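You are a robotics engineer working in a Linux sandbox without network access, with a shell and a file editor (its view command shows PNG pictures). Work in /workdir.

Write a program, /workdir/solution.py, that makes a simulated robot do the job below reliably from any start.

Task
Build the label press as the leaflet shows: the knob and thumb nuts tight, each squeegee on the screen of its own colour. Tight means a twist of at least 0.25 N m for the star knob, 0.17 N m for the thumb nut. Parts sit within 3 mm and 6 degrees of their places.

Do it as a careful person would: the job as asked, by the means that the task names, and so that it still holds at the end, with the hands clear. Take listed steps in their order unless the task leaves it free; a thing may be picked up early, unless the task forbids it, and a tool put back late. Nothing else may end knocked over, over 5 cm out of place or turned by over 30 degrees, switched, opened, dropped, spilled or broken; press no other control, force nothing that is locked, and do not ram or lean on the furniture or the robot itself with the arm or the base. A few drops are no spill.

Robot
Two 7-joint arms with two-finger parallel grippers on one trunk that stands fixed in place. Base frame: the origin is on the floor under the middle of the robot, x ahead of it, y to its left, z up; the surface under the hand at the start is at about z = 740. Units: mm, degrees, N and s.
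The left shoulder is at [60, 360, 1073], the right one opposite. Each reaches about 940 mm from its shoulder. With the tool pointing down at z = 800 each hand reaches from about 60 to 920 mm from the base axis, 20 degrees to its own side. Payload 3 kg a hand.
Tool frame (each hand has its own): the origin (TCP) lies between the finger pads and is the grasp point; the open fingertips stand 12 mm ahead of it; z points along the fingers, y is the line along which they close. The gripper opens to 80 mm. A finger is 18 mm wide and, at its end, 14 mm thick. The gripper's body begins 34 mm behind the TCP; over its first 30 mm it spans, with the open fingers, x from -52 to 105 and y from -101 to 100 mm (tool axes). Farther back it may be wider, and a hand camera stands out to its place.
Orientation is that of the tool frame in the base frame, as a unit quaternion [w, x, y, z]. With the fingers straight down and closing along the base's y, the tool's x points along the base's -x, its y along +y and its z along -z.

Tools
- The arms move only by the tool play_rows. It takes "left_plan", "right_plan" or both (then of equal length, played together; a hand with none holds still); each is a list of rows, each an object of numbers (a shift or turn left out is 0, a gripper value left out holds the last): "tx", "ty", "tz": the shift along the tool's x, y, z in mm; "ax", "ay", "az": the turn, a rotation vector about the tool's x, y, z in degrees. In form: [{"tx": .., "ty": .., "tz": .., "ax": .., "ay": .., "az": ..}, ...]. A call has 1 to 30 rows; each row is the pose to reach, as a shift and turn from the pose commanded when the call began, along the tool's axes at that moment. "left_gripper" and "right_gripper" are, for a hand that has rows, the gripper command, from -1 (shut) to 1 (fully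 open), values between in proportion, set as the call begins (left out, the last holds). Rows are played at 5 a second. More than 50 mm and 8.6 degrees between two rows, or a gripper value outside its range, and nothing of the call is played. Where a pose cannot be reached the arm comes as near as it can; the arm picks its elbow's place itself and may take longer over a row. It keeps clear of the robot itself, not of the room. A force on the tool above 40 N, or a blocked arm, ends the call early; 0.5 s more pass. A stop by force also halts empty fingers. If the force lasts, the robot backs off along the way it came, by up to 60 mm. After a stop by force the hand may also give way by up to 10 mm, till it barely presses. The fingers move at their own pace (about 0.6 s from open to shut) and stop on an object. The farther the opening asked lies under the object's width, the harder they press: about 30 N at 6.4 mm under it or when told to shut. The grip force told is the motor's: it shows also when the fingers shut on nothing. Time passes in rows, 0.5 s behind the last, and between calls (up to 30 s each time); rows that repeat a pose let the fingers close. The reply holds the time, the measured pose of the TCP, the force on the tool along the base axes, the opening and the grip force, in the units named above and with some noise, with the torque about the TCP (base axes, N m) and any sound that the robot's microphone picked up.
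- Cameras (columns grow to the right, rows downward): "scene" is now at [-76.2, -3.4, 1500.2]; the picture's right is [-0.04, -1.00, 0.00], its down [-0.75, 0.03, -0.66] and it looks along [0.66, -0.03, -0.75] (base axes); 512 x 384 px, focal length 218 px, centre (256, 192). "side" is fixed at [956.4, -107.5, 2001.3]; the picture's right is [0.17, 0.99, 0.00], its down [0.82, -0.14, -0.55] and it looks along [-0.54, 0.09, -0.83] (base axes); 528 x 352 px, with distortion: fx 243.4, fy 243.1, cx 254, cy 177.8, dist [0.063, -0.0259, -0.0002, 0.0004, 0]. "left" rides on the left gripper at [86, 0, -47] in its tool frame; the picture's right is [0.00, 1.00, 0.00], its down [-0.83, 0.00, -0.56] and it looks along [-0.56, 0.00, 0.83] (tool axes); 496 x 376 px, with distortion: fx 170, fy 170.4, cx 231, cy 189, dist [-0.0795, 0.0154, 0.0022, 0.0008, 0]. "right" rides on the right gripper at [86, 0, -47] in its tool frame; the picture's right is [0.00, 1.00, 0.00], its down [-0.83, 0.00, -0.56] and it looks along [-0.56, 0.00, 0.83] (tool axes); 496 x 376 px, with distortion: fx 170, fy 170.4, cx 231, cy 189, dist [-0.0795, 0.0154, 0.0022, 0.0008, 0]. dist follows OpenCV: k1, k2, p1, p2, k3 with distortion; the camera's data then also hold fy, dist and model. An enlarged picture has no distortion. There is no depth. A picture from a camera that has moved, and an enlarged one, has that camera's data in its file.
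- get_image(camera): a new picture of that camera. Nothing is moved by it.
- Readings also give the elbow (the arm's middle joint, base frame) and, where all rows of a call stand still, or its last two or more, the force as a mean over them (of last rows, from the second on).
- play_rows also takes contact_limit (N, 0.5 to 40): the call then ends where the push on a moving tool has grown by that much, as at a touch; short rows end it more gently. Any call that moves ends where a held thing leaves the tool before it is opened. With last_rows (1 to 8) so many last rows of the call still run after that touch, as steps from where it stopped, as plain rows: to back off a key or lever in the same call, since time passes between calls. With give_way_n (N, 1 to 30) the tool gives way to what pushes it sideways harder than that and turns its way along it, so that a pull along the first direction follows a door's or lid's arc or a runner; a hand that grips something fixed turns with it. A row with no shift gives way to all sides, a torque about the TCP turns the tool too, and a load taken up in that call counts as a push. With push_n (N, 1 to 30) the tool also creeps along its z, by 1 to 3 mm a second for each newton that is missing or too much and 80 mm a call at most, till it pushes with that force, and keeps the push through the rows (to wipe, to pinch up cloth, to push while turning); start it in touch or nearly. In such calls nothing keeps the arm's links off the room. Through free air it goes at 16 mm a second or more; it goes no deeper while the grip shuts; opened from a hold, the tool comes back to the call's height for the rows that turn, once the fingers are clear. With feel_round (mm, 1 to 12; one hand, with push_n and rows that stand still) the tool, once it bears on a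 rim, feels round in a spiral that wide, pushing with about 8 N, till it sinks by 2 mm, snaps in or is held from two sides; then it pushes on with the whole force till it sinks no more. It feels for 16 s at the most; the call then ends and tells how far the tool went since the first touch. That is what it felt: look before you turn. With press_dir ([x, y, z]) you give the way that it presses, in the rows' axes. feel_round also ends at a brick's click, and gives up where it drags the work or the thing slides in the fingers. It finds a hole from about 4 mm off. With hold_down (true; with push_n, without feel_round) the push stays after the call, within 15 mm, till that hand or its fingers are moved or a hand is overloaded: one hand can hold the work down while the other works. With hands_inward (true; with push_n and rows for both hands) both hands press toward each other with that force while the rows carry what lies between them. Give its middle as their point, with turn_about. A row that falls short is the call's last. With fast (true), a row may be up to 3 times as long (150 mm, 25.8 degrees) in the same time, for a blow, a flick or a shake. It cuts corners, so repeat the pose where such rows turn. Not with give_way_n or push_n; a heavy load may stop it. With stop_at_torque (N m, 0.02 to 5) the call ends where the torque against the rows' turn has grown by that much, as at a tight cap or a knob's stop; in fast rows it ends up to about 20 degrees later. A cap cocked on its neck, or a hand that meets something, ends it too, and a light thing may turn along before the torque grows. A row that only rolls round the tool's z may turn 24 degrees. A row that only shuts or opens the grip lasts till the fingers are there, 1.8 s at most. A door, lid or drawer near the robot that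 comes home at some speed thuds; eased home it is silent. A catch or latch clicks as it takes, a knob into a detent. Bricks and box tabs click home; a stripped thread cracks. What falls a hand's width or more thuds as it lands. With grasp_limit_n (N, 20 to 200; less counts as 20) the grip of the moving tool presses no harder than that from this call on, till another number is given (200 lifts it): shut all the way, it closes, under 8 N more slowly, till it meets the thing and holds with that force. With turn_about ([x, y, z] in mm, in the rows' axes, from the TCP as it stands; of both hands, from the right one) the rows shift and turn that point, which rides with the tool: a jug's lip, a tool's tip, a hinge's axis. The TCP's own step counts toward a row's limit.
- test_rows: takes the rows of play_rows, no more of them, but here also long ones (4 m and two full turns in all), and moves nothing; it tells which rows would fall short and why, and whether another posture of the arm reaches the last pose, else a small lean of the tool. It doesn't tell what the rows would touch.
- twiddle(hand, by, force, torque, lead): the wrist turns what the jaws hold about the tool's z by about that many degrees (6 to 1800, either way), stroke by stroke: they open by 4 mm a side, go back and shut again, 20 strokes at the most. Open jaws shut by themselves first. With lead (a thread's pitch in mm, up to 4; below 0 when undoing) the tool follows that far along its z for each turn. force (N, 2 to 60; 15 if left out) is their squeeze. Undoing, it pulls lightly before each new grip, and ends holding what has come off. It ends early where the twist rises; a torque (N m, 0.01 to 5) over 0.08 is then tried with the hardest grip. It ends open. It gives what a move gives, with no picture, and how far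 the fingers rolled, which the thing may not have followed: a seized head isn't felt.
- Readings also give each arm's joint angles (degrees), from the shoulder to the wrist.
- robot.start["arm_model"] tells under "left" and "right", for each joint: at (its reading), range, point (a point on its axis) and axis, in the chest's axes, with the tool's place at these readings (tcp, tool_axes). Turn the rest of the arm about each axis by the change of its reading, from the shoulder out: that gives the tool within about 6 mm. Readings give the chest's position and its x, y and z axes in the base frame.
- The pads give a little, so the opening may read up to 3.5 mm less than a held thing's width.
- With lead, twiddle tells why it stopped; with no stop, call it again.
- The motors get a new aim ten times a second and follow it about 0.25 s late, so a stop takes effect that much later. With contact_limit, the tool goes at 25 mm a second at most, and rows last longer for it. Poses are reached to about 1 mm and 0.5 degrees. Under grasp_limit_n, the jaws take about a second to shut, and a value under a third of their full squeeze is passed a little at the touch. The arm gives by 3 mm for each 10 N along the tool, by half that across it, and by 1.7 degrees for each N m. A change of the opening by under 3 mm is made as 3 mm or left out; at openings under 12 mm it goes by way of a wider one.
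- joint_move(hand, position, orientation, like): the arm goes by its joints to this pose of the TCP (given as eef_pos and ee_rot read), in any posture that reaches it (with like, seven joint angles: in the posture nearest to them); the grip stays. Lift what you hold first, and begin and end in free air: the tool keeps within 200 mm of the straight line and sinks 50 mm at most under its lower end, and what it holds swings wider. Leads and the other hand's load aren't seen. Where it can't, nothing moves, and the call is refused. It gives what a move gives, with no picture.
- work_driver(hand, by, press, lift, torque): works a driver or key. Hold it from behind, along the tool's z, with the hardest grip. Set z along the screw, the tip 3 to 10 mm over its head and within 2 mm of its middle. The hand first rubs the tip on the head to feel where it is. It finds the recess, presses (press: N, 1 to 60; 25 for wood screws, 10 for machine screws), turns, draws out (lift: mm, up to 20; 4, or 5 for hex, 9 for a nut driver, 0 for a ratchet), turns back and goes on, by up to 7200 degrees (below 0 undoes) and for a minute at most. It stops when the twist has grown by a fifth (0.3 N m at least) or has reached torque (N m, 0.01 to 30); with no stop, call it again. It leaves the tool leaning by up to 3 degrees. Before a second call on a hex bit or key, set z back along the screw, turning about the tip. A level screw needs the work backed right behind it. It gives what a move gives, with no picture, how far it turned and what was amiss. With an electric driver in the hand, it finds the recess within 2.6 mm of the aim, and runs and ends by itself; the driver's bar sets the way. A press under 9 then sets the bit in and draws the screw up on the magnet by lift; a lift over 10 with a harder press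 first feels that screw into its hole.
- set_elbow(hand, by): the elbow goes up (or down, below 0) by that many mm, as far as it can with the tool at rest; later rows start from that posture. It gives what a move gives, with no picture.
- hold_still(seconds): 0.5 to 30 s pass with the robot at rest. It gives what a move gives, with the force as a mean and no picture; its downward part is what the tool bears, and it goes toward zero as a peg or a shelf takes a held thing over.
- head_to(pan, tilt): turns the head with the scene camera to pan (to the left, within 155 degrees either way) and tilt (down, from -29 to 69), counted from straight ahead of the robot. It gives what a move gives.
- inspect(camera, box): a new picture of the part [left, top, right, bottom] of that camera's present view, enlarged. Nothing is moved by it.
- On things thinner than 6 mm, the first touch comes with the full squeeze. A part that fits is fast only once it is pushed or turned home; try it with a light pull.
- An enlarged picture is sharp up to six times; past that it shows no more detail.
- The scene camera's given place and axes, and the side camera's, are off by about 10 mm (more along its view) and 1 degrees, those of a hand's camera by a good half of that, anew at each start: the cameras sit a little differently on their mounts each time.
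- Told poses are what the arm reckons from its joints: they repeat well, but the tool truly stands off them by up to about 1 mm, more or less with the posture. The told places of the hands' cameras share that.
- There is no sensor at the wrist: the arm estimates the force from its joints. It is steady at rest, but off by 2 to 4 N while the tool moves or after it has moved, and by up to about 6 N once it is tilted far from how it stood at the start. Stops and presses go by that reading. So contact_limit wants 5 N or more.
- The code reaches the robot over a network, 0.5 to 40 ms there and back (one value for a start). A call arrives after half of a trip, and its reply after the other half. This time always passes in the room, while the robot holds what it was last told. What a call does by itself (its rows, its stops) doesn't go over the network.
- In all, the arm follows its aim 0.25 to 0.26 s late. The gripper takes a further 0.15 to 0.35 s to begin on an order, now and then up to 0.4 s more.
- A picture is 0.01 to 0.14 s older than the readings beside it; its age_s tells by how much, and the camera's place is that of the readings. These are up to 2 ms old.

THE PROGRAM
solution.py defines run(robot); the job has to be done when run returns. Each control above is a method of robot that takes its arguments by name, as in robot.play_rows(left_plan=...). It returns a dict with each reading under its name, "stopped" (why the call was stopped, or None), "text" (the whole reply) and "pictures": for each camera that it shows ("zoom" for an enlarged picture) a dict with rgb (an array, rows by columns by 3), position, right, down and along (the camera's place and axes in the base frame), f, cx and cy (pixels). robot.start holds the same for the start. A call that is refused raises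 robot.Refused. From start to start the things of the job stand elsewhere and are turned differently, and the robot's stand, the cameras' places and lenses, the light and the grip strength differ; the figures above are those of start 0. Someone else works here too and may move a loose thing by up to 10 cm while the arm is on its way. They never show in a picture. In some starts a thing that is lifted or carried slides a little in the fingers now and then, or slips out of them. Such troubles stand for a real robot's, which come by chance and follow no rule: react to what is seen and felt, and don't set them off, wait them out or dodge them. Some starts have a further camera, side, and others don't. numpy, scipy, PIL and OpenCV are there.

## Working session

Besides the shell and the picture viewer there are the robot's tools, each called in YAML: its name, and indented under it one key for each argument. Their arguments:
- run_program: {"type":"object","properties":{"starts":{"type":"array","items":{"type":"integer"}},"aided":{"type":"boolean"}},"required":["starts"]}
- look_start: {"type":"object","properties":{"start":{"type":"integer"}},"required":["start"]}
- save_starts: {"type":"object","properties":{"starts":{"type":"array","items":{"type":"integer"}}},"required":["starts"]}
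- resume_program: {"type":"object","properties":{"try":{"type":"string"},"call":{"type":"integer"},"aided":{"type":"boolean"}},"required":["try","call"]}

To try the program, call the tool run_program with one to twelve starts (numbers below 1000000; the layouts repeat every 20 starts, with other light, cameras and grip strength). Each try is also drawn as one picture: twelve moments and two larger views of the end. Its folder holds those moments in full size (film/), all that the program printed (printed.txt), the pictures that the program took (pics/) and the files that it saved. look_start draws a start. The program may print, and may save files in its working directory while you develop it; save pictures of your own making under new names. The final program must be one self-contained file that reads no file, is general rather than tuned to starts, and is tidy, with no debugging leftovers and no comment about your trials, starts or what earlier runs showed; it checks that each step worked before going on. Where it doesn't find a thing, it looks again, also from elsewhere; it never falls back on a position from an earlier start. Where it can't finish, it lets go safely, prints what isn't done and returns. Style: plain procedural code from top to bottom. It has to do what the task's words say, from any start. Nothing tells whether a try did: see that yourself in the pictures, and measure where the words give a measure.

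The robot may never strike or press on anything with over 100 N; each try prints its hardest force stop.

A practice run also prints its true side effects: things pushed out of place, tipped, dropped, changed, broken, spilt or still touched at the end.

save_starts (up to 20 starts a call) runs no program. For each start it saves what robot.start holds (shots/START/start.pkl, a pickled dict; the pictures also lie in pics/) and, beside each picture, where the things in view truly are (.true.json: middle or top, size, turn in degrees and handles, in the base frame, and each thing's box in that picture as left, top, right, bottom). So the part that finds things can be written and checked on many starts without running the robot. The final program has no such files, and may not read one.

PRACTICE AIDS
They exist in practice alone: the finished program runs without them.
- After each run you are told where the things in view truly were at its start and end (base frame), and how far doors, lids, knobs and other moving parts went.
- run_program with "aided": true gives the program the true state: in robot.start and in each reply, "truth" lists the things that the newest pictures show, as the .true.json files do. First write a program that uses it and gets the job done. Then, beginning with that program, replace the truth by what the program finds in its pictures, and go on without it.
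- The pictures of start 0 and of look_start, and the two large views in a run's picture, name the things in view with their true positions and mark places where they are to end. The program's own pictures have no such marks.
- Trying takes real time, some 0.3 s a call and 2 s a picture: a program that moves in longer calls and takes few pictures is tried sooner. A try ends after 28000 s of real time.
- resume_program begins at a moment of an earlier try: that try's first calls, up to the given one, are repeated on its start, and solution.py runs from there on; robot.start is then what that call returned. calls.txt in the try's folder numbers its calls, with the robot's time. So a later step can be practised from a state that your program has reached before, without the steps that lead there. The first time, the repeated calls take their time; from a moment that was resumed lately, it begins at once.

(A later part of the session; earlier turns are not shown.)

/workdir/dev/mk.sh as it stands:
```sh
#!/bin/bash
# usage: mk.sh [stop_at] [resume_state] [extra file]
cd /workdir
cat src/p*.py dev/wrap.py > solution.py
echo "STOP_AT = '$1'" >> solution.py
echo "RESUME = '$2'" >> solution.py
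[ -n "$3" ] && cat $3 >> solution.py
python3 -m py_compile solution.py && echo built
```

resume_program:
  try: "runs/024_start20"
  call: 267
  aided: true

```text
start 20: the program ran to its end; ended at 458 s after 6 calls; force stops 0; side effects: press ring is still touched; picture: runs/027_start20/film.png
truly, at the start (base frame, mm): press base middle [660.0, -7.0, 793.0], turned -72.0 degrees; label platen middle [737.0, -407.0, 771.0], turned -85.0 degrees; spacer tube middle [648.0, -425.0, 764.0], turned -85.0 degrees; brass ring middle [544.0, -213.0, 754.0], turned -85.0 degrees; white collar middle [550.0, -283.0, 753.0], turned -85.0 degrees; cross hub middle [678.0, -267.0, 764.0], turned -85.0 degrees; lock pin middle [568.0, -432.0, 774.0], turned -85.0 degrees; black label screen middle [693.0, 423.0, 762.0], turned -84.0 degrees; black label squeegee middle [674.0, 206.0, 769.0], turned 6.0 degrees; red label screen middle [706.0, 306.0, 762.0], turned -84.0 degrees; red label squeegee middle [753.0, 215.0, 769.0], turned 6.0 degrees; yellow label screen middle [528.0, 405.0, 762.0], turned -84.0 degrees; yellow label squeegee middle [515.0, 188.0, 769.0], turned 6.0 degrees; blue label screen middle [541.0, 288.0, 762.0], turned -84.0 degrees; blue label squeegee middle [594.0, 197.0, 769.0], turned 6.0 degrees; star knob middle [552.0, -358.0, 759.0], turned -85.0 degrees
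truly, at the end (base frame, mm): press base middle [525.0, -23.0, 793.0], turned -82.0 degrees; label platen middle [453.0, -33.0, 775.0], turned -82.0 degrees; spacer tube middle [575.0, -15.0, 768.0], turned 136.0 degrees; brass ring middle [430.0, -400.0, 1021.0], turned -146.0 degrees; white collar middle [550.0, -283.0, 753.0], turned -85.0 degrees; cross hub middle [678.0, -267.0, 764.0], turned -85.0 degrees; lock pin middle [568.0, -432.0, 774.0], turned -85.0 degrees; black label screen middle [693.0, 423.0, 762.0], turned -84.0 degrees; black label squeegee middle [674.0, 206.0, 769.0], turned 6.0 degrees; red label screen middle [706.0, 306.0, 762.0], turned -84.0 degrees; red label squeegee middle [753.0, 215.0, 769.0], turned 6.0 degrees; yellow label screen middle [528.0, 405.0, 762.0], turned -84.0 degrees; yellow label squeegee middle [515.0, 188.0, 769.0], turned 6.0 degrees; blue label screen middle [541.0, 288.0, 762.0], turned -84.0 degrees; blue label squeegee middle [594.0, 197.0, 769.0], turned 6.0 degrees; star knob middle [552.0, -358.0, 759.0], turned -85.0 degrees
[ -6. -28.  -0. 153.   0.  55.  -6.] [ 430.2 -400.  1029.8] 5
```

```bash
cd /workdir; sed -n '/^_plan_grip/,$p' dev/topple.py >> dev/wrap.py; sed -i '/^_plan_grip/,$d' dev/topple.py; dev/mk.sh; cp -r src dev/src_028; cat > dev/sum.sh <<'EOF'
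#!/bin/bash
# usage: sum.sh RUN : troubles and nut checks per start
for d in /workdir/runs/$1_*; do echo "--- ${d##*_} $(tail -1 $d/log.txt | cut -c1-60)"
grep -E "PRINT|SETDOWN|SOUND|REFUSED|Traceback|Error" $d/log.txt | grep -v "label press is built" | sed -E 's/<.*>//; s/; the commanded.*//; s/was stopped in row [0-9]+ \((left|right) hand\)//' | cut -c1-120 | head -${2:-8}
echo "feel: $(awk '/== state/{n=$(NF-1)"_"$NF} /FEEL/{printf "%s ", n}' $d/log.txt | sed 's/state_//g')| nuts: $(sed -n '/== state red nut/,$p' $d/log.txt | grep -E 'twiddle [0-9]' | sed -E "s/.*fingers rolled: ([0-9]+)\.0', 'strokes: ([0-9])'(, 'stopped)?.*/\1\/\2\3/; s/, 'stopped/!/" | tr '\n' ' ') grip $(grep -m1 -E 'twiddle 40' $d/log.txt | awk '{print $NF}')"
done
EOF
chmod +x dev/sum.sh
```

```text
built
```

run_program:
  starts: [61,62,63,65,66,68,69,71,73,75,78,79]
  aided: true

```text
start 61: the program ran to its end; ended at 2049 s after 1176 calls; force stops 1, the hardest at 40 N; side effects: none; picture: runs/028_start61/film.png
truly, at the start (base frame, mm): press base middle [674.0, -4.0, 793.0], turned -75.0 degrees; label platen middle [718.0, -407.0, 771.0], turned -90.0 degrees; spacer tube middle [627.0, -416.0, 764.0], turned -90.0 degrees; brass ring middle [544.0, -195.0, 754.0], turned -90.0 degrees; white collar middle [544.0, -265.0, 753.0], turned -90.0 degrees; cross hub middle [672.0, -261.0, 764.0], turned -90.0 degrees; lock pin middle [547.0, -415.0, 774.0], turned -90.0 degrees; black label screen middle [695.0, 423.0, 762.0], turned -91.0 degrees; black label squeegee middle [648.0, 210.0, 769.0], turned -1.0 degrees; red label screen middle [693.0, 305.0, 762.0], turned -91.0 degrees; red label squeegee middle [728.0, 209.0, 769.0], turned -1.0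 degrees; yellow label screen middle [529.0, 426.0, 762.0], turned -91.0 degrees; yellow label squeegee middle [488.0, 213.0, 769.0], turned -1.0 degrees; blue label screen middle [527.0, 308.0, 762.0], turned -91.0 degrees; blue label squeegee middle [568.0, 211.0, 769.0], turned -1.0 degrees; star knob middle [538.0, -340.0, 759.0], turned -90.0 degrees
truly, at the end (base frame, mm): press base middle [527.0, -8.0, 793.0], turned -84.0 degrees; label platen middle [453.0, -15.0, 775.0], turned -84.0 degrees; spacer tube middle [577.0, -2.0, 768.0], turned -44.0 degrees; brass ring middle [576.0, -2.0, 788.0], turned -56.0 degrees; white collar middle [577.0, -2.0, 827.0], turned -53.0 degrees; cross hub middle [577.0, -2.0, 808.0], turned -84.0 degrees; lock pin middle [545.0, -42.0, 796.0], turned -54.0 degrees; black label screen middle [482.0, -13.0, 814.0], turned -83.0 degrees; black label squeegee middle [416.0, -21.0, 835.0], turned -83.0 degrees; red label screen middle [586.0, -97.0, 814.0], turned 6.0 degrees; red label squeegee middle [593.0, -163.0, 835.0], turned 6.0 degrees; yellow label screen middle [671.0, 8.0, 814.0], turned 96.0 degrees; yellow label squeegee middle [737.0, 14.0, 835.0], turned -84.0 degrees; blue label screen middle [567.0, 92.0, 814.0], turned -174.0 degrees; blue label squeegee middle [558.0, 158.0, 835.0], turned 7.0 degrees; star knob middle [576.0, -2.0, 841.0], turned -143.0 degrees
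The label press is built.

start 62: the program ran to its end; ended at 2234 s after 1238 calls; force stops 0; side effects: none; picture: runs/028_start62/film.png
truly, at the start (base frame, mm): press base middle [657.0, -10.0, 793.0], turned -99.0 degrees; label platen middle [715.0, -402.0, 771.0], turned -95.0 degrees; spacer tube middle [624.0, -404.0, 764.0], turned -95.0 degrees; brass ring middle [559.0, -178.0, 754.0], turned -95.0 degrees; white collar middle [553.0, -248.0, 753.0], turned -95.0 degrees; cross hub middle [681.0, -254.0, 764.0], turned -95.0 degrees; lock pin middle [545.0, -397.0, 774.0], turned -95.0 degrees; black label screen middle [696.0, 451.0, 762.0], turned -83.0 degrees; black label squeegee middle [679.0, 233.0, 769.0], turned 7.0 degrees; red label screen middle [710.0, 334.0, 762.0], turned -83.0 degrees; red label squeegee middle [758.0, 243.0, 769.0], turned 7.0 degrees; yellow label screen middle [531.0, 431.0, 762.0], turned -83.0 degrees; yellow label squeegee middle [520.0, 214.0, 769.0], turned 7.0 degrees; blue label screen middle [545.0, 314.0, 762.0], turned -83.0 degrees; blue label squeegee middle [599.0, 224.0, 769.0], turned 7.0 degrees; star knob middle [541.0, -322.0, 759.0], turned -95.0 degrees
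truly, at the end (base frame, mm): press base middle [528.0, -4.0, 793.0], turned -83.0 degrees; label platen middle [455.0, -13.0, 775.0], turned -83.0 degrees; spacer tube middle [579.0, 2.0, 768.0], turned -58.0 degrees; brass ring middle [578.0, 2.0, 788.0], turned -91.0 degrees; white collar middle [578.0, 3.0, 827.0], turned -58.0 degrees; cross hub middle [578.0, 3.0, 808.0], turned -83.0 degrees; lock pin middle [548.0, -37.0, 796.0], turned -88.0 degrees; black label screen middle [484.0, -9.0, 814.0], turned -83.0 degrees; black label squeegee middle [419.0, -18.0, 835.0], turned -83.0 degrees; red label screen middle [590.0, -92.0, 814.0], turned 7.0 degrees; red label squeegee middle [598.0, -157.0, 835.0], turned 7.0 degrees; yellow label screen middle [673.0, 15.0, 814.0], turned 97.0 degrees; yellow label squeegee middle [739.0, 23.0, 835.0], turned 97.0 degrees; blue label screen middle [566.0, 97.0, 814.0], turned -173.0 degrees; blue label squeegee middle [559.0, 163.0, 835.0], turned 7.0 degrees; star knob middle [578.0, 3.0, 841.0], turned -129.0 degrees
The label press is built.

start 63: the program ran to its end; ended at 1982 s after 1129 calls; force stops 0; side effects: none; picture: runs/028_start63/film.png
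truly, at the start (base frame, mm): press base middle [604.0, 9.0, 793.0], turned -83.0 degrees; label platen middle [730.0, -422.0, 771.0], turned -92.0 degrees; spacer tube middle [640.0, -429.0, 764.0], turned -92.0 degrees; brass ring middle [562.0, -206.0, 754.0], turned -92.0 degrees; white collar middle [560.0, -276.0, 753.0], turned -92.0 degrees; cross hub middle [688.0, -276.0, 764.0], turned -92.0 degrees; lock pin middle [560.0, -427.0, 774.0], turned -92.0 degrees; black label screen middle [724.0, 450.0, 762.0], turned -90.0 degrees; black label squeegee middle [680.0, 236.0, 769.0], turned 0.0 degrees; red label screen middle [723.0, 332.0, 762.0], turned -90.0 degrees; red label squeegee middle [760.0, 235.0, 769.0], turned 0.0 degrees; yellow label screen middle [558.0, 451.0, 762.0], turned -90.0 degrees; yellow label squeegee middle [520.0, 237.0, 769.0], turned 0.0 degrees; blue label screen middle [557.0, 333.0, 762.0], turned -90.0 degrees; blue label squeegee middle [600.0, 236.0, 769.0], turned 0.0 degrees; star knob middle [552.0, -351.0, 759.0], turned -92.0 degrees
truly, at the end (base frame, mm): press base middle [531.0, -3.0, 793.0], turned -80.0 degrees; label platen middle [459.0, -16.0, 775.0], turned -80.0 degrees; spacer tube middle [580.0, 5.0, 768.0], turned -55.0 degrees; brass ring middle [581.0, 5.0, 788.0], turned -89.0 degrees; white collar middle [580.0, 6.0, 827.0], turned -52.0 degrees; cross hub middle [580.0, 5.0, 808.0], turned -80.0 degrees; lock pin middle [550.0, -36.0, 796.0], turned -52.0 degrees; black label screen middle [485.0, -11.0, 814.0], turned -81.0 degrees; black label squeegee middle [420.0, -22.0, 835.0], turned -81.0 degrees; red label screen middle [596.0, -89.0, 814.0], turned 9.0 degrees; red label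 squeegee middle [607.0, -155.0, 835.0], turned 9.0 degrees; yellow label screen middle [675.0, 21.0, 814.0], turned 100.0 degrees; yellow label squeegee middle [740.0, 33.0, 835.0], turned 99.0 degrees; blue label screen middle [564.0, 100.0, 814.0], turned -170.0 degrees; blue label squeegee middle [552.0, 165.0, 835.0], turned 10.0 degrees; star knob middle [580.0, 6.0, 841.0], turned -129.0 degrees
The label press is built.

start 65: the program ran to its end; ended at 1826 s after 1017 calls; force stops 0; side effects: none; picture: runs/028_start65/film.png
truly, at the start (base frame, mm): press base middle [586.0, -14.0, 793.0], turned -70.0 degrees; label platen middle [729.0, -453.0, 771.0], turned -93.0 degrees; spacer tube middle [638.0, -458.0, 764.0], turned -93.0 degrees; brass ring middle [564.0, -234.0, 754.0], turned -93.0 degrees; white collar middle [561.0, -304.0, 753.0], turned -93.0 degrees; cross hub middle [689.0, -306.0, 764.0], turned -93.0 degrees; lock pin middle [558.0, -454.0, 774.0], turned -93.0 degrees; black label screen middle [711.0, 427.0, 762.0], turned -89.0 degrees; black label squeegee middle [673.0, 213.0, 769.0], turned 1.0 degrees; red label screen middle [713.0, 309.0, 762.0], turned -89.0 degrees; red label squeegee middle [753.0, 214.0, 769.0], turned 1.0 degrees; yellow label screen middle [545.0, 424.0, 762.0], turned -89.0 degrees; yellow label squeegee middle [513.0, 209.0, 769.0], turned 1.0 degrees; blue label screen middle [548.0, 306.0, 762.0], turned -89.0 degrees; blue label squeegee middle [593.0, 211.0, 769.0], turned 1.0 degrees; star knob middle [552.0, -379.0, 759.0], turned -93.0 degrees
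truly, at the end (base frame, mm): press base middle [530.0, -5.0, 793.0], turned -79.0 degrees; label platen middle [458.0, -19.0, 775.0], turned -79.0 degrees; spacer tube middle [578.0, 5.0, 768.0], turned -61.0 degrees; brass ring middle [580.0, 5.0, 788.0], turned -88.0 degrees; white collar middle [580.0, 5.0, 827.0], turned -52.0 degrees; cross hub middle [579.0, 5.0, 808.0], turned -80.0 degrees; lock pin middle [551.0, -36.0, 796.0], turned -53.0 degrees; black label screen middle [486.0, -12.0, 814.0], turned -80.0 degrees; black label squeegee middle [420.0, -23.0, 835.0], turned -80.0 degrees; red label screen middle [596.0, -89.0, 814.0], turned 10.0 degrees; red label squeegee middle [607.0, -154.0, 835.0], turned 10.0 degrees; yellow label screen middle [674.0, 22.0, 814.0], turned 100.0 degrees; yellow label squeegee middle [739.0, 33.0, 835.0], turned 100.0 degrees; blue label screen middle [563.0, 99.0, 814.0], turned -170.0 degrees; blue label squeegee middle [551.0, 164.0, 835.0], turned 10.0 degrees; star knob middle [579.0, 5.0, 841.0], turned -124.0 degrees
The label press is built.

start 66: the program ran to its end; ended at 2080 s after 1119 calls; force stops 0; side effects: none; picture: runs/028_start66/film.png
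truly, at the start (base frame, mm): press base middle [621.0, 47.0, 793.0], turned -72.0 degrees; label platen middle [721.0, -434.0, 771.0], turned -89.0 degrees; spacer tube middle [632.0, -446.0, 764.0], turned -89.0 degrees; brass ring middle [541.0, -229.0, 754.0], turned -89.0 degrees; white collar middle [543.0, -299.0, 753.0], turned -89.0 degrees; cross hub middle [671.0, -290.0, 764.0], turned -89.0 degrees; lock pin middle [552.0, -448.0, 774.0], turned -89.0 degrees; black label screen middle [706.0, 449.0, 762.0], turned -94.0 degrees; black label squeegee middle [648.0, 239.0, 769.0], turned -4.0 degrees; red label screen middle [698.0, 331.0, 762.0], turned -94.0 degrees; red label squeegee middle [728.0, 233.0, 769.0], turned -4.0 degrees; yellow label screen middle [540.0, 461.0, 762.0], turned -94.0 degrees; yellow label squeegee middle [489.0, 250.0, 769.0], turned -4.0 degrees; blue label screen middle [532.0, 343.0, 762.0], turned -94.0 degrees; blue label squeegee middle [569.0, 244.0, 769.0], turned -4.0 degrees; star knob middle [540.0, -374.0, 759.0], turned -89.0 degrees
truly, at the end (base frame, mm): press base middle [528.0, 1.0, 793.0], turned -73.0 degrees; label platen middle [457.0, -21.0, 775.0], turned -72.0 degrees; spacer tube middle [576.0, 15.0, 768.0], turned -35.0 degrees; brass ring middle [576.0, 15.0, 788.0], turned -81.0 degrees; white collar middle [576.0, 15.0, 827.0], turned -72.0 degrees; cross hub middle [576.0, 15.0, 808.0], turned -73.0 degrees; lock pin middle [552.0, -29.0, 796.0], turned -78.0 degrees; black label screen middle [484.0, -13.0, 814.0], turned -73.0 degrees; black label squeegee middle [420.0, -31.0, 835.0], turned -72.0 degrees; red label screen middle [605.0, -77.0, 814.0], turned 17.0 degrees;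 red label squeegee middle [624.0, -140.0, 835.0], turned 17.0 degrees; yellow label screen middle [668.0, 42.0, 814.0], turned 107.0 degrees; yellow label squeegee middle [731.0, 63.0, 835.0], turned 107.0 degrees; blue label screen middle [548.0, 107.0, 814.0], turned -163.0 degrees; blue label squeegee middle [527.0, 170.0, 835.0], turned 17.0 degrees; star knob middle [576.0, 15.0, 841.0], turned -120.0 degrees
The label press is built.

start 68: the program ran to its end; ended at 2087 s after 1162 calls; force stops 0; side effects: none; picture: runs/028_start68/film.png
truly, at the start (base frame, mm): press base middle [657.0, -36.0, 793.0], turned -115.0 degrees; label platen middle [740.0, -426.0, 771.0], turned -89.0 degrees; spacer tube middle [650.0, -438.0, 764.0], turned -89.0 degrees; brass ring middle [560.0, -220.0, 754.0], turned -89.0 degrees; white collar middle [562.0, -290.0, 753.0], turned -89.0 degrees; cross hub middle [690.0, -282.0, 764.0], turned -89.0 degrees; lock pin middle [571.0, -440.0, 774.0], turned -89.0 degrees; black label screen middle [686.0, 419.0, 762.0], turned -85.0 degrees; black label squeegee middle [662.0, 202.0, 769.0], turned 5.0 degrees; red label screen middle [697.0, 302.0, 762.0], turned -85.0 degrees; red label squeegee middle [742.0, 209.0, 769.0], turned 5.0 degrees; yellow label screen middle [521.0, 404.0, 762.0], turned -85.0 degrees; yellow label squeegee middle [503.0, 188.0, 769.0], turned 5.0 degrees; blue label screen middle [531.0, 287.0, 762.0], turned -85.0 degrees; blue label squeegee middle [583.0, 195.0, 769.0], turned 5.0 degrees; star knob middle [559.0, -365.0, 759.0], turned -89.0 degrees
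truly, at the end (base frame, mm): press base middle [526.0, -17.0, 793.0], turned -95.0 degrees; label platen middle [453.0, -10.0, 775.0], turned -5.0 degrees; spacer tube middle [577.0, -22.0, 768.0], turned -61.0 degrees; brass ring middle [576.0, -22.0, 788.0], turned -94.0 degrees; white collar middle [577.0, -22.0, 827.0], turned -59.0 degrees; cross hub middle [576.0, -22.0, 808.0], turned -96.0 degrees; lock pin middle [537.0, -54.0, 796.0], turned -64.0 degrees; black label screen middle [480.0, -11.0, 814.0], turned -96.0 degrees; black label squeegee middle [415.0, -3.0, 835.0], turned -96.0 degrees; red label screen middle [566.0, -117.0, 814.0], turned -6.0 degrees; red label squeegee middle [560.0, -182.0, 835.0], turned -6.0 degrees; yellow label screen middle [671.0, -31.0, 814.0], turned 84.0 degrees; yellow label squeegee middle [737.0, -37.0, 835.0], turned -97.0 degrees; blue label screen middle [586.0, 73.0, 814.0], turned 174.0 degrees; blue label squeegee middle [591.0, 138.0, 835.0], turned -6.0 degrees; star knob middle [576.0, -22.0, 841.0], turned -97.0 degrees
The label press is built.

start 69: the program ran to its end; ended at 2651 s after 1581 calls; force stops 0; side effects: none; picture: runs/028_start69/film.png
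truly, at the start (base frame, mm): press base middle [593.0, -15.0, 793.0], turned -103.0 degrees; label platen middle [720.0, -437.0, 771.0], turned -94.0 degrees; spacer tube middle [629.0, -441.0, 764.0], turned -94.0 degrees; brass ring middle [560.0, -216.0, 754.0], turned -94.0 degrees; white collar middle [555.0, -285.0, 753.0], turned -94.0 degrees; cross hub middle [683.0, -289.0, 764.0], turned -94.0 degrees; lock pin middle [550.0, -435.0, 774.0], turned -94.0 degrees; black label screen middle [717.0, 415.0, 762.0], turned -92.0 degrees; black label squeegee middle [667.0, 202.0, 769.0], turned -2.0 degrees; red label screen middle [713.0, 297.0, 762.0], turned -92.0 degrees; red label squeegee middle [747.0, 200.0, 769.0], turned -2.0 degrees; yellow label screen middle [551.0, 420.0, 762.0], turned -92.0 degrees; yellow label squeegee middle [507.0, 207.0, 769.0], turned -2.0 degrees; blue label screen middle [547.0, 302.0, 762.0], turned -92.0 degrees; blue label squeegee middle [587.0, 205.0, 769.0], turned -2.0 degrees; star knob middle [545.0, -360.0, 759.0], turned -94.0 degrees
truly, at the end (base frame, mm): press base middle [527.0, -17.0, 793.0], turned -84.0 degrees; label platen middle [454.0, -25.0, 775.0], turned -83.0 degrees; spacer tube middle [577.0, -12.0, 768.0], turned -56.0 degrees; brass ring middle [577.0, -11.0, 788.0], turned -89.0 degrees; white collar middle [577.0, -12.0, 827.0], turned -57.0 degrees; cross hub middle [577.0, -12.0, 808.0], turned -84.0 degrees; lock pin middle [545.0, -50.0, 796.0], turned -57.0 degrees; black label screen middle [481.0, -19.0, 814.0], turned -87.0 degrees; black label squeegee middle [415.0, -21.0, 835.0], turned 93.0 degrees; red label screen middle [587.0, -108.0, 814.0], turned 6.0 degrees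; red label squeegee middle [594.0, -174.0, 835.0], turned 6.0 degrees; yellow label screen middle [673.0, -4.0, 814.0], turned 95.0 degrees; yellow label squeegee middle [739.0, 1.0, 835.0], turned -85.0 degrees; blue label screen middle [564.0, 84.0, 814.0], turned -171.0 degrees; blue label squeegee middle [554.0, 149.0, 835.0], turned 9.0 degrees; star knob middle [577.0, -12.0, 841.0], turned -132.0 degrees
The label press is built.

start 71: the program ran to its end; ended at 2090 s after 1167 calls; force stops 0; side effects: none; picture: runs/028_start71/film.png
truly, at the start (base frame, mm): press base middle [646.0, -4.0, 793.0], turned -113.0 degrees; label platen middle [735.0, -392.0, 771.0], turned -83.0 degrees; spacer tube middle [647.0, -413.0, 764.0], turned -83.0 degrees; brass ring middle [536.0, -205.0, 754.0], turned -83.0 degrees; white collar middle [544.0, -274.0, 753.0], turned -83.0 degrees; cross hub middle [671.0, -254.0, 764.0], turned -83.0 degrees; lock pin middle [567.0, -423.0, 774.0], turned -83.0 degrees; black label screen middle [713.0, 405.0, 762.0], turned -97.0 degrees; black label squeegee middle [646.0, 198.0, 769.0], turned -7.0 degrees; red label screen middle [699.0, 288.0, 762.0], turned -97.0 degrees; red label squeegee middle [725.0, 188.0, 769.0], turned -7.0 degrees; yellow label screen middle [548.0, 424.0, 762.0], turned -97.0 degrees; yellow label squeegee middle [487.0, 216.0, 769.0], turned -7.0 degrees; blue label screen middle [535.0, 307.0, 762.0], turned -97.0 degrees; blue label squeegee middle [566.0, 207.0, 769.0], turned -7.0 degrees; star knob middle [548.0, -349.0, 759.0], turned -83.0 degrees
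truly, at the end (base frame, mm): press base middle [528.0, -20.0, 793.0], turned -92.0 degrees; label platen middle [454.0, -17.0, 775.0], turned -93.0 degrees; spacer tube middle [578.0, -22.0, 768.0], turned -61.0 degrees; brass ring middle [578.0, -22.0, 788.0], turned -85.0 degrees; white collar middle [577.0, -21.0, 827.0], turned -86.0 degrees; cross hub middle [578.0, -21.0, 808.0], turned -93.0 degrees; lock pin middle [540.0, -55.0, 796.0], turned -56.0 degrees; black label screen middle [482.0, -17.0, 814.0], turned -93.0 degrees; black label squeegee middle [416.0, -13.0, 835.0], turned -93.0 degrees; red label screen middle [573.0, -116.0, 814.0], turned -3.0 degrees; red label squeegee middle [572.0, -183.0, 835.0], turned -2.0 degrees; yellow label screen middle [673.0, -25.0, 814.0], turned 87.0 degrees; yellow label squeegee middle [740.0, -29.0, 835.0], turned -93.0 degrees; blue label screen middle [582.0, 74.0, 814.0], turned 177.0 degrees; blue label squeegee middle [585.0, 140.0, 835.0], turned -3.0 degrees; star knob middle [578.0, -22.0, 841.0], turned -80.0 degrees
The label press is built.

start 73: the program ran to its end; ended at 2055 s after 1167 calls; force stops 0; side effects: none; picture: runs/028_start73/film.png
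truly, at the start (base frame, mm): press base middle [643.0, 2.0, 793.0], turned -59.0 degrees; label platen middle [741.0, -433.0, 771.0], turned -88.0 degrees; spacer tube middle [652.0, -446.0, 764.0], turned -88.0 degrees; brass ring middle [559.0, -229.0, 754.0], turned -88.0 degrees; white collar middle [561.0, -299.0, 753.0], turned -88.0 degrees; cross hub middle [689.0, -290.0, 764.0], turned -88.0 degrees; lock pin middle [572.0, -449.0, 774.0], turned -88.0 degrees; black label screen middle [695.0, 432.0, 762.0], turned -86.0 degrees; black label squeegee middle [666.0, 215.0, 769.0], turned 4.0 degrees; red label screen middle [703.0, 314.0, 762.0], turned -86.0 degrees; red label squeegee middle [746.0, 221.0, 769.0], turned 4.0 degrees; yellow label screen middle [529.0, 421.0, 762.0], turned -86.0 degrees; yellow label squeegee middle [506.0, 205.0, 769.0], turned 4.0 degrees; blue label screen middle [537.0, 303.0, 762.0], turned -86.0 degrees; blue label squeegee middle [586.0, 210.0, 769.0], turned 4.0 degrees; star knob middle [559.0, -374.0, 759.0], turned -88.0 degrees
truly, at the end (base frame, mm): press base middle [526.0, -5.0, 793.0], turned -77.0 degrees; label platen middle [455.0, -22.0, 775.0], turned -77.0 degrees; brass ring middle [575.0, 7.0, 788.0], turned -75.0 degrees; white collar middle [574.0, 6.0, 827.0], turned -75.0 degrees; cross hub middle [574.0, 7.0, 808.0], turned -76.0 degrees; lock pin middle [548.0, -36.0, 796.0], turned -45.0 degrees; black label screen middle [480.0, -14.0, 814.0], turned -79.0 degrees; black label squeegee middle [415.0, -26.0, 835.0], turned -79.0 degrees; red label screen middle [597.0, -86.0, 814.0], turned 14.0 degrees; red label squeegee middle [613.0, -150.0, 835.0], turned 14.0 degrees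; yellow label screen middle [669.0, 28.0, 814.0], turned 101.0 degrees; yellow label squeegee middle [733.0, 40.0, 835.0], turned 101.0 degrees; blue label screen middle [551.0, 100.0, 814.0], turned -166.0 degrees; blue label squeegee middle [536.0, 164.0, 835.0], turned 15.0 degrees; star knob middle [575.0, 7.0, 841.0], turned -128.0 degrees; thumb nut middle [636.0, 22.0, 819.0], turned -122.0 degrees
The label press is built.

start 75: the program ran to its end; ended at 1973 s after 1117 calls; force stops 0; side effects: none; picture: runs/028_start75/film.png
truly, at the start (base frame, mm): press base middle [602.0, 25.0, 793.0], turned -65.0 degrees; label platen middle [732.0, -418.0, 771.0], turned -86.0 degrees; spacer tube middle [643.0, -435.0, 764.0], turned -86.0 degrees; brass ring middle [542.0, -222.0, 754.0], turned -86.0 degrees; white collar middle [547.0, -291.0, 753.0], turned -86.0 degrees; cross hub middle [674.0, -277.0, 764.0], turned -86.0 degrees; lock pin middle [563.0, -441.0, 774.0], turned -86.0 degrees; black label screen middle [698.0, 426.0, 762.0], turned -95.0 degrees; black label squeegee middle [636.0, 217.0, 769.0], turned -5.0 degrees; red label screen middle [687.0, 309.0, 762.0], turned -95.0 degrees; red label squeegee middle [716.0, 210.0, 769.0], turned -5.0 degrees; yellow label screen middle [532.0, 441.0, 762.0], turned -95.0 degrees; yellow label squeegee middle [477.0, 231.0, 769.0], turned -5.0 degrees; blue label screen middle [522.0, 323.0, 762.0], turned -95.0 degrees; blue label squeegee middle [556.0, 224.0, 769.0], turned -5.0 degrees; star knob middle [547.0, -367.0, 759.0], turned -86.0 degrees
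truly, at the end (base frame, mm): press base middle [528.0, -5.0, 793.0], turned -74.0 degrees; label platen middle [458.0, -25.0, 775.0], turned -74.0 degrees; spacer tube middle [577.0, 9.0, 768.0], turned -57.0 degrees; brass ring middle [577.0, 9.0, 788.0], turned 37.0 degrees; white collar middle [576.0, 10.0, 827.0], turned -71.0 degrees; cross hub middle [576.0, 10.0, 808.0], turned -75.0 degrees; lock pin middle [551.0, -35.0, 796.0], turned -49.0 degrees; black label screen middle [484.0, -15.0, 814.0], turned -75.0 degrees; black label squeegee middle [421.0, -33.0, 835.0], turned -75.0 degrees; red label screen middle [601.0, -83.0, 814.0], turned 15.0 degrees; red label squeegee middle [617.0, -146.0, 835.0], turned 15.0 degrees; yellow label screen middle [669.0, 34.0, 814.0], turned 105.0 degrees; yellow label squeegee middle [733.0, 50.0, 835.0], turned 105.0 degrees; blue label screen middle [552.0, 102.0, 814.0], turned -165.0 degrees; blue label squeegee middle [535.0, 166.0, 835.0], turned 15.0 degrees; star knob middle [576.0, 9.0, 841.0], turned -124.0 degrees
The label press is built.

start 78: the program ran to its end; ended at 2024 s after 1144 calls; force stops 0; side effects: none; picture: runs/028_start78/film.png
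truly, at the start (base frame, mm): press base middle [600.0, -22.0, 793.0], turned -95.0 degrees; label platen middle [722.0, -398.0, 771.0], turned -91.0 degrees; spacer tube middle [631.0, -405.0, 764.0], turned -91.0 degrees; brass ring middle [552.0, -183.0, 754.0], turned -91.0 degrees; white collar middle [550.0, -253.0, 753.0], turned -91.0 degrees; cross hub middle [678.0, -252.0, 764.0], turned -91.0 degrees; lock pin middle [551.0, -403.0, 774.0], turned -91.0 degrees; black label screen middle [687.0, 417.0, 762.0], turned -85.0 degrees; black label squeegee middle [661.0, 200.0, 769.0], turned 5.0 degrees; red label screen middle [696.0, 299.0, 762.0], turned -85.0 degrees; red label squeegee middle [741.0, 207.0, 769.0], turned 5.0 degrees; yellow label screen middle [521.0, 404.0, 762.0], turned -85.0 degrees; yellow label squeegee middle [502.0, 187.0, 769.0], turned 5.0 degrees; blue label screen middle [531.0, 286.0, 762.0], turned -85.0 degrees; blue label squeegee middle [581.0, 194.0, 769.0], turned 5.0 degrees; star knob middle [543.0, -328.0, 759.0], turned -91.0 degrees
truly, at the end (base frame, mm): press base middle [528.0, -31.0, 793.0], turned -83.0 degrees; label platen middle [455.0, -39.0, 775.0], turned -83.0 degrees; spacer tube middle [579.0, -25.0, 768.0], turned -60.0 degrees; brass ring middle [578.0, -25.0, 788.0], turned -92.0 degrees; white collar middle [578.0, -25.0, 827.0], turned -53.0 degrees; cross hub middle [578.0, -25.0, 808.0], turned -83.0 degrees; lock pin middle [548.0, -65.0, 796.0], turned -54.0 degrees; black label screen middle [483.0, -37.0, 814.0], turned -83.0 degrees; black label squeegee middle [417.0, -45.0, 835.0], turned -83.0 degrees; red label screen middle [590.0, -120.0, 814.0], turned 7.0 degrees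; red label squeegee middle [597.0, -186.0, 835.0], turned 6.0 degrees; yellow label screen middle [673.0, -13.0, 814.0], turned 97.0 degrees; yellow label squeegee middle [738.0, -6.0, 835.0], turned -83.0 degrees; blue label screen middle [567.0, 70.0, 814.0], turned -173.0 degrees; blue label squeegee middle [558.0, 135.0, 835.0], turned 8.0 degrees; star knob middle [578.0, -25.0, 841.0], turned -137.0 degrees
The label press is built.

start 79: the program ran to its end; ended at 1916 s after 1064 calls; force stops 0; side effects: none; picture: runs/028_start79/film.png
truly, at the start (base frame, mm): press base middle [645.0, 44.0, 793.0], turned -74.0 degrees; label platen middle [739.0, -435.0, 771.0], turned -85.0 degrees; spacer tube middle [650.0, -454.0, 764.0], turned -85.0 degrees; brass ring middle [545.0, -242.0, 754.0], turned -85.0 degrees; white collar middle [552.0, -312.0, 753.0], turned -85.0 degrees; cross hub middle [679.0, -295.0, 764.0], turned -85.0 degrees; lock pin middle [570.0, -461.0, 774.0], turned -85.0 degrees; black label screen middle [686.0, 445.0, 762.0], turned -85.0 degrees; black label squeegee middle [663.0, 228.0, 769.0], turned 5.0 degrees; red label screen middle [697.0, 328.0, 762.0], turned -85.0 degrees; red label squeegee middle [743.0, 235.0, 769.0], turned 5.0 degrees; yellow label screen middle [521.0, 429.0, 762.0], turned -85.0 degrees; yellow label squeegee middle [504.0, 213.0, 769.0], turned 5.0 degrees; blue label screen middle [532.0, 312.0, 762.0], turned -85.0 degrees; blue label squeegee middle [584.0, 220.0, 769.0], turned 5.0 degrees; star knob middle [554.0, -387.0, 759.0], turned -85.0 degrees
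truly, at the end (base frame, mm): press base middle [528.0, -1.0, 793.0], turned -74.0 degrees; label platen middle [457.0, -22.0, 775.0], turned -74.0 degrees; spacer tube middle [576.0, 13.0, 768.0], turned -39.0 degrees; brass ring middle [577.0, 13.0, 788.0], turned -69.0 degrees; white collar middle [576.0, 13.0, 827.0], turned -73.0 degrees; cross hub middle [576.0, 13.0, 808.0], turned -73.0 degrees; lock pin middle [552.0, -31.0, 796.0], turned -88.0 degrees; black label screen middle [484.0, -15.0, 814.0], turned -73.0 degrees; black label squeegee middle [422.0, -34.0, 835.0], turned -72.0 degrees; red label screen middle [604.0, -78.0, 814.0], turned 17.0 degrees; red label squeegee middle [624.0, -141.0, 835.0], turned 17.0 degrees; yellow label screen middle [668.0, 41.0, 814.0], turned 107.0 degrees; yellow label squeegee middle [731.0, 61.0, 835.0], turned 107.0 degrees; blue label screen middle [548.0, 104.0, 814.0], turned -163.0 degrees; blue label squeegee middle [530.0, 168.0, 835.0], turned 17.0 degrees; star knob middle [576.0, 13.0, 841.0], turned -123.0 degrees
The label press is built.
```

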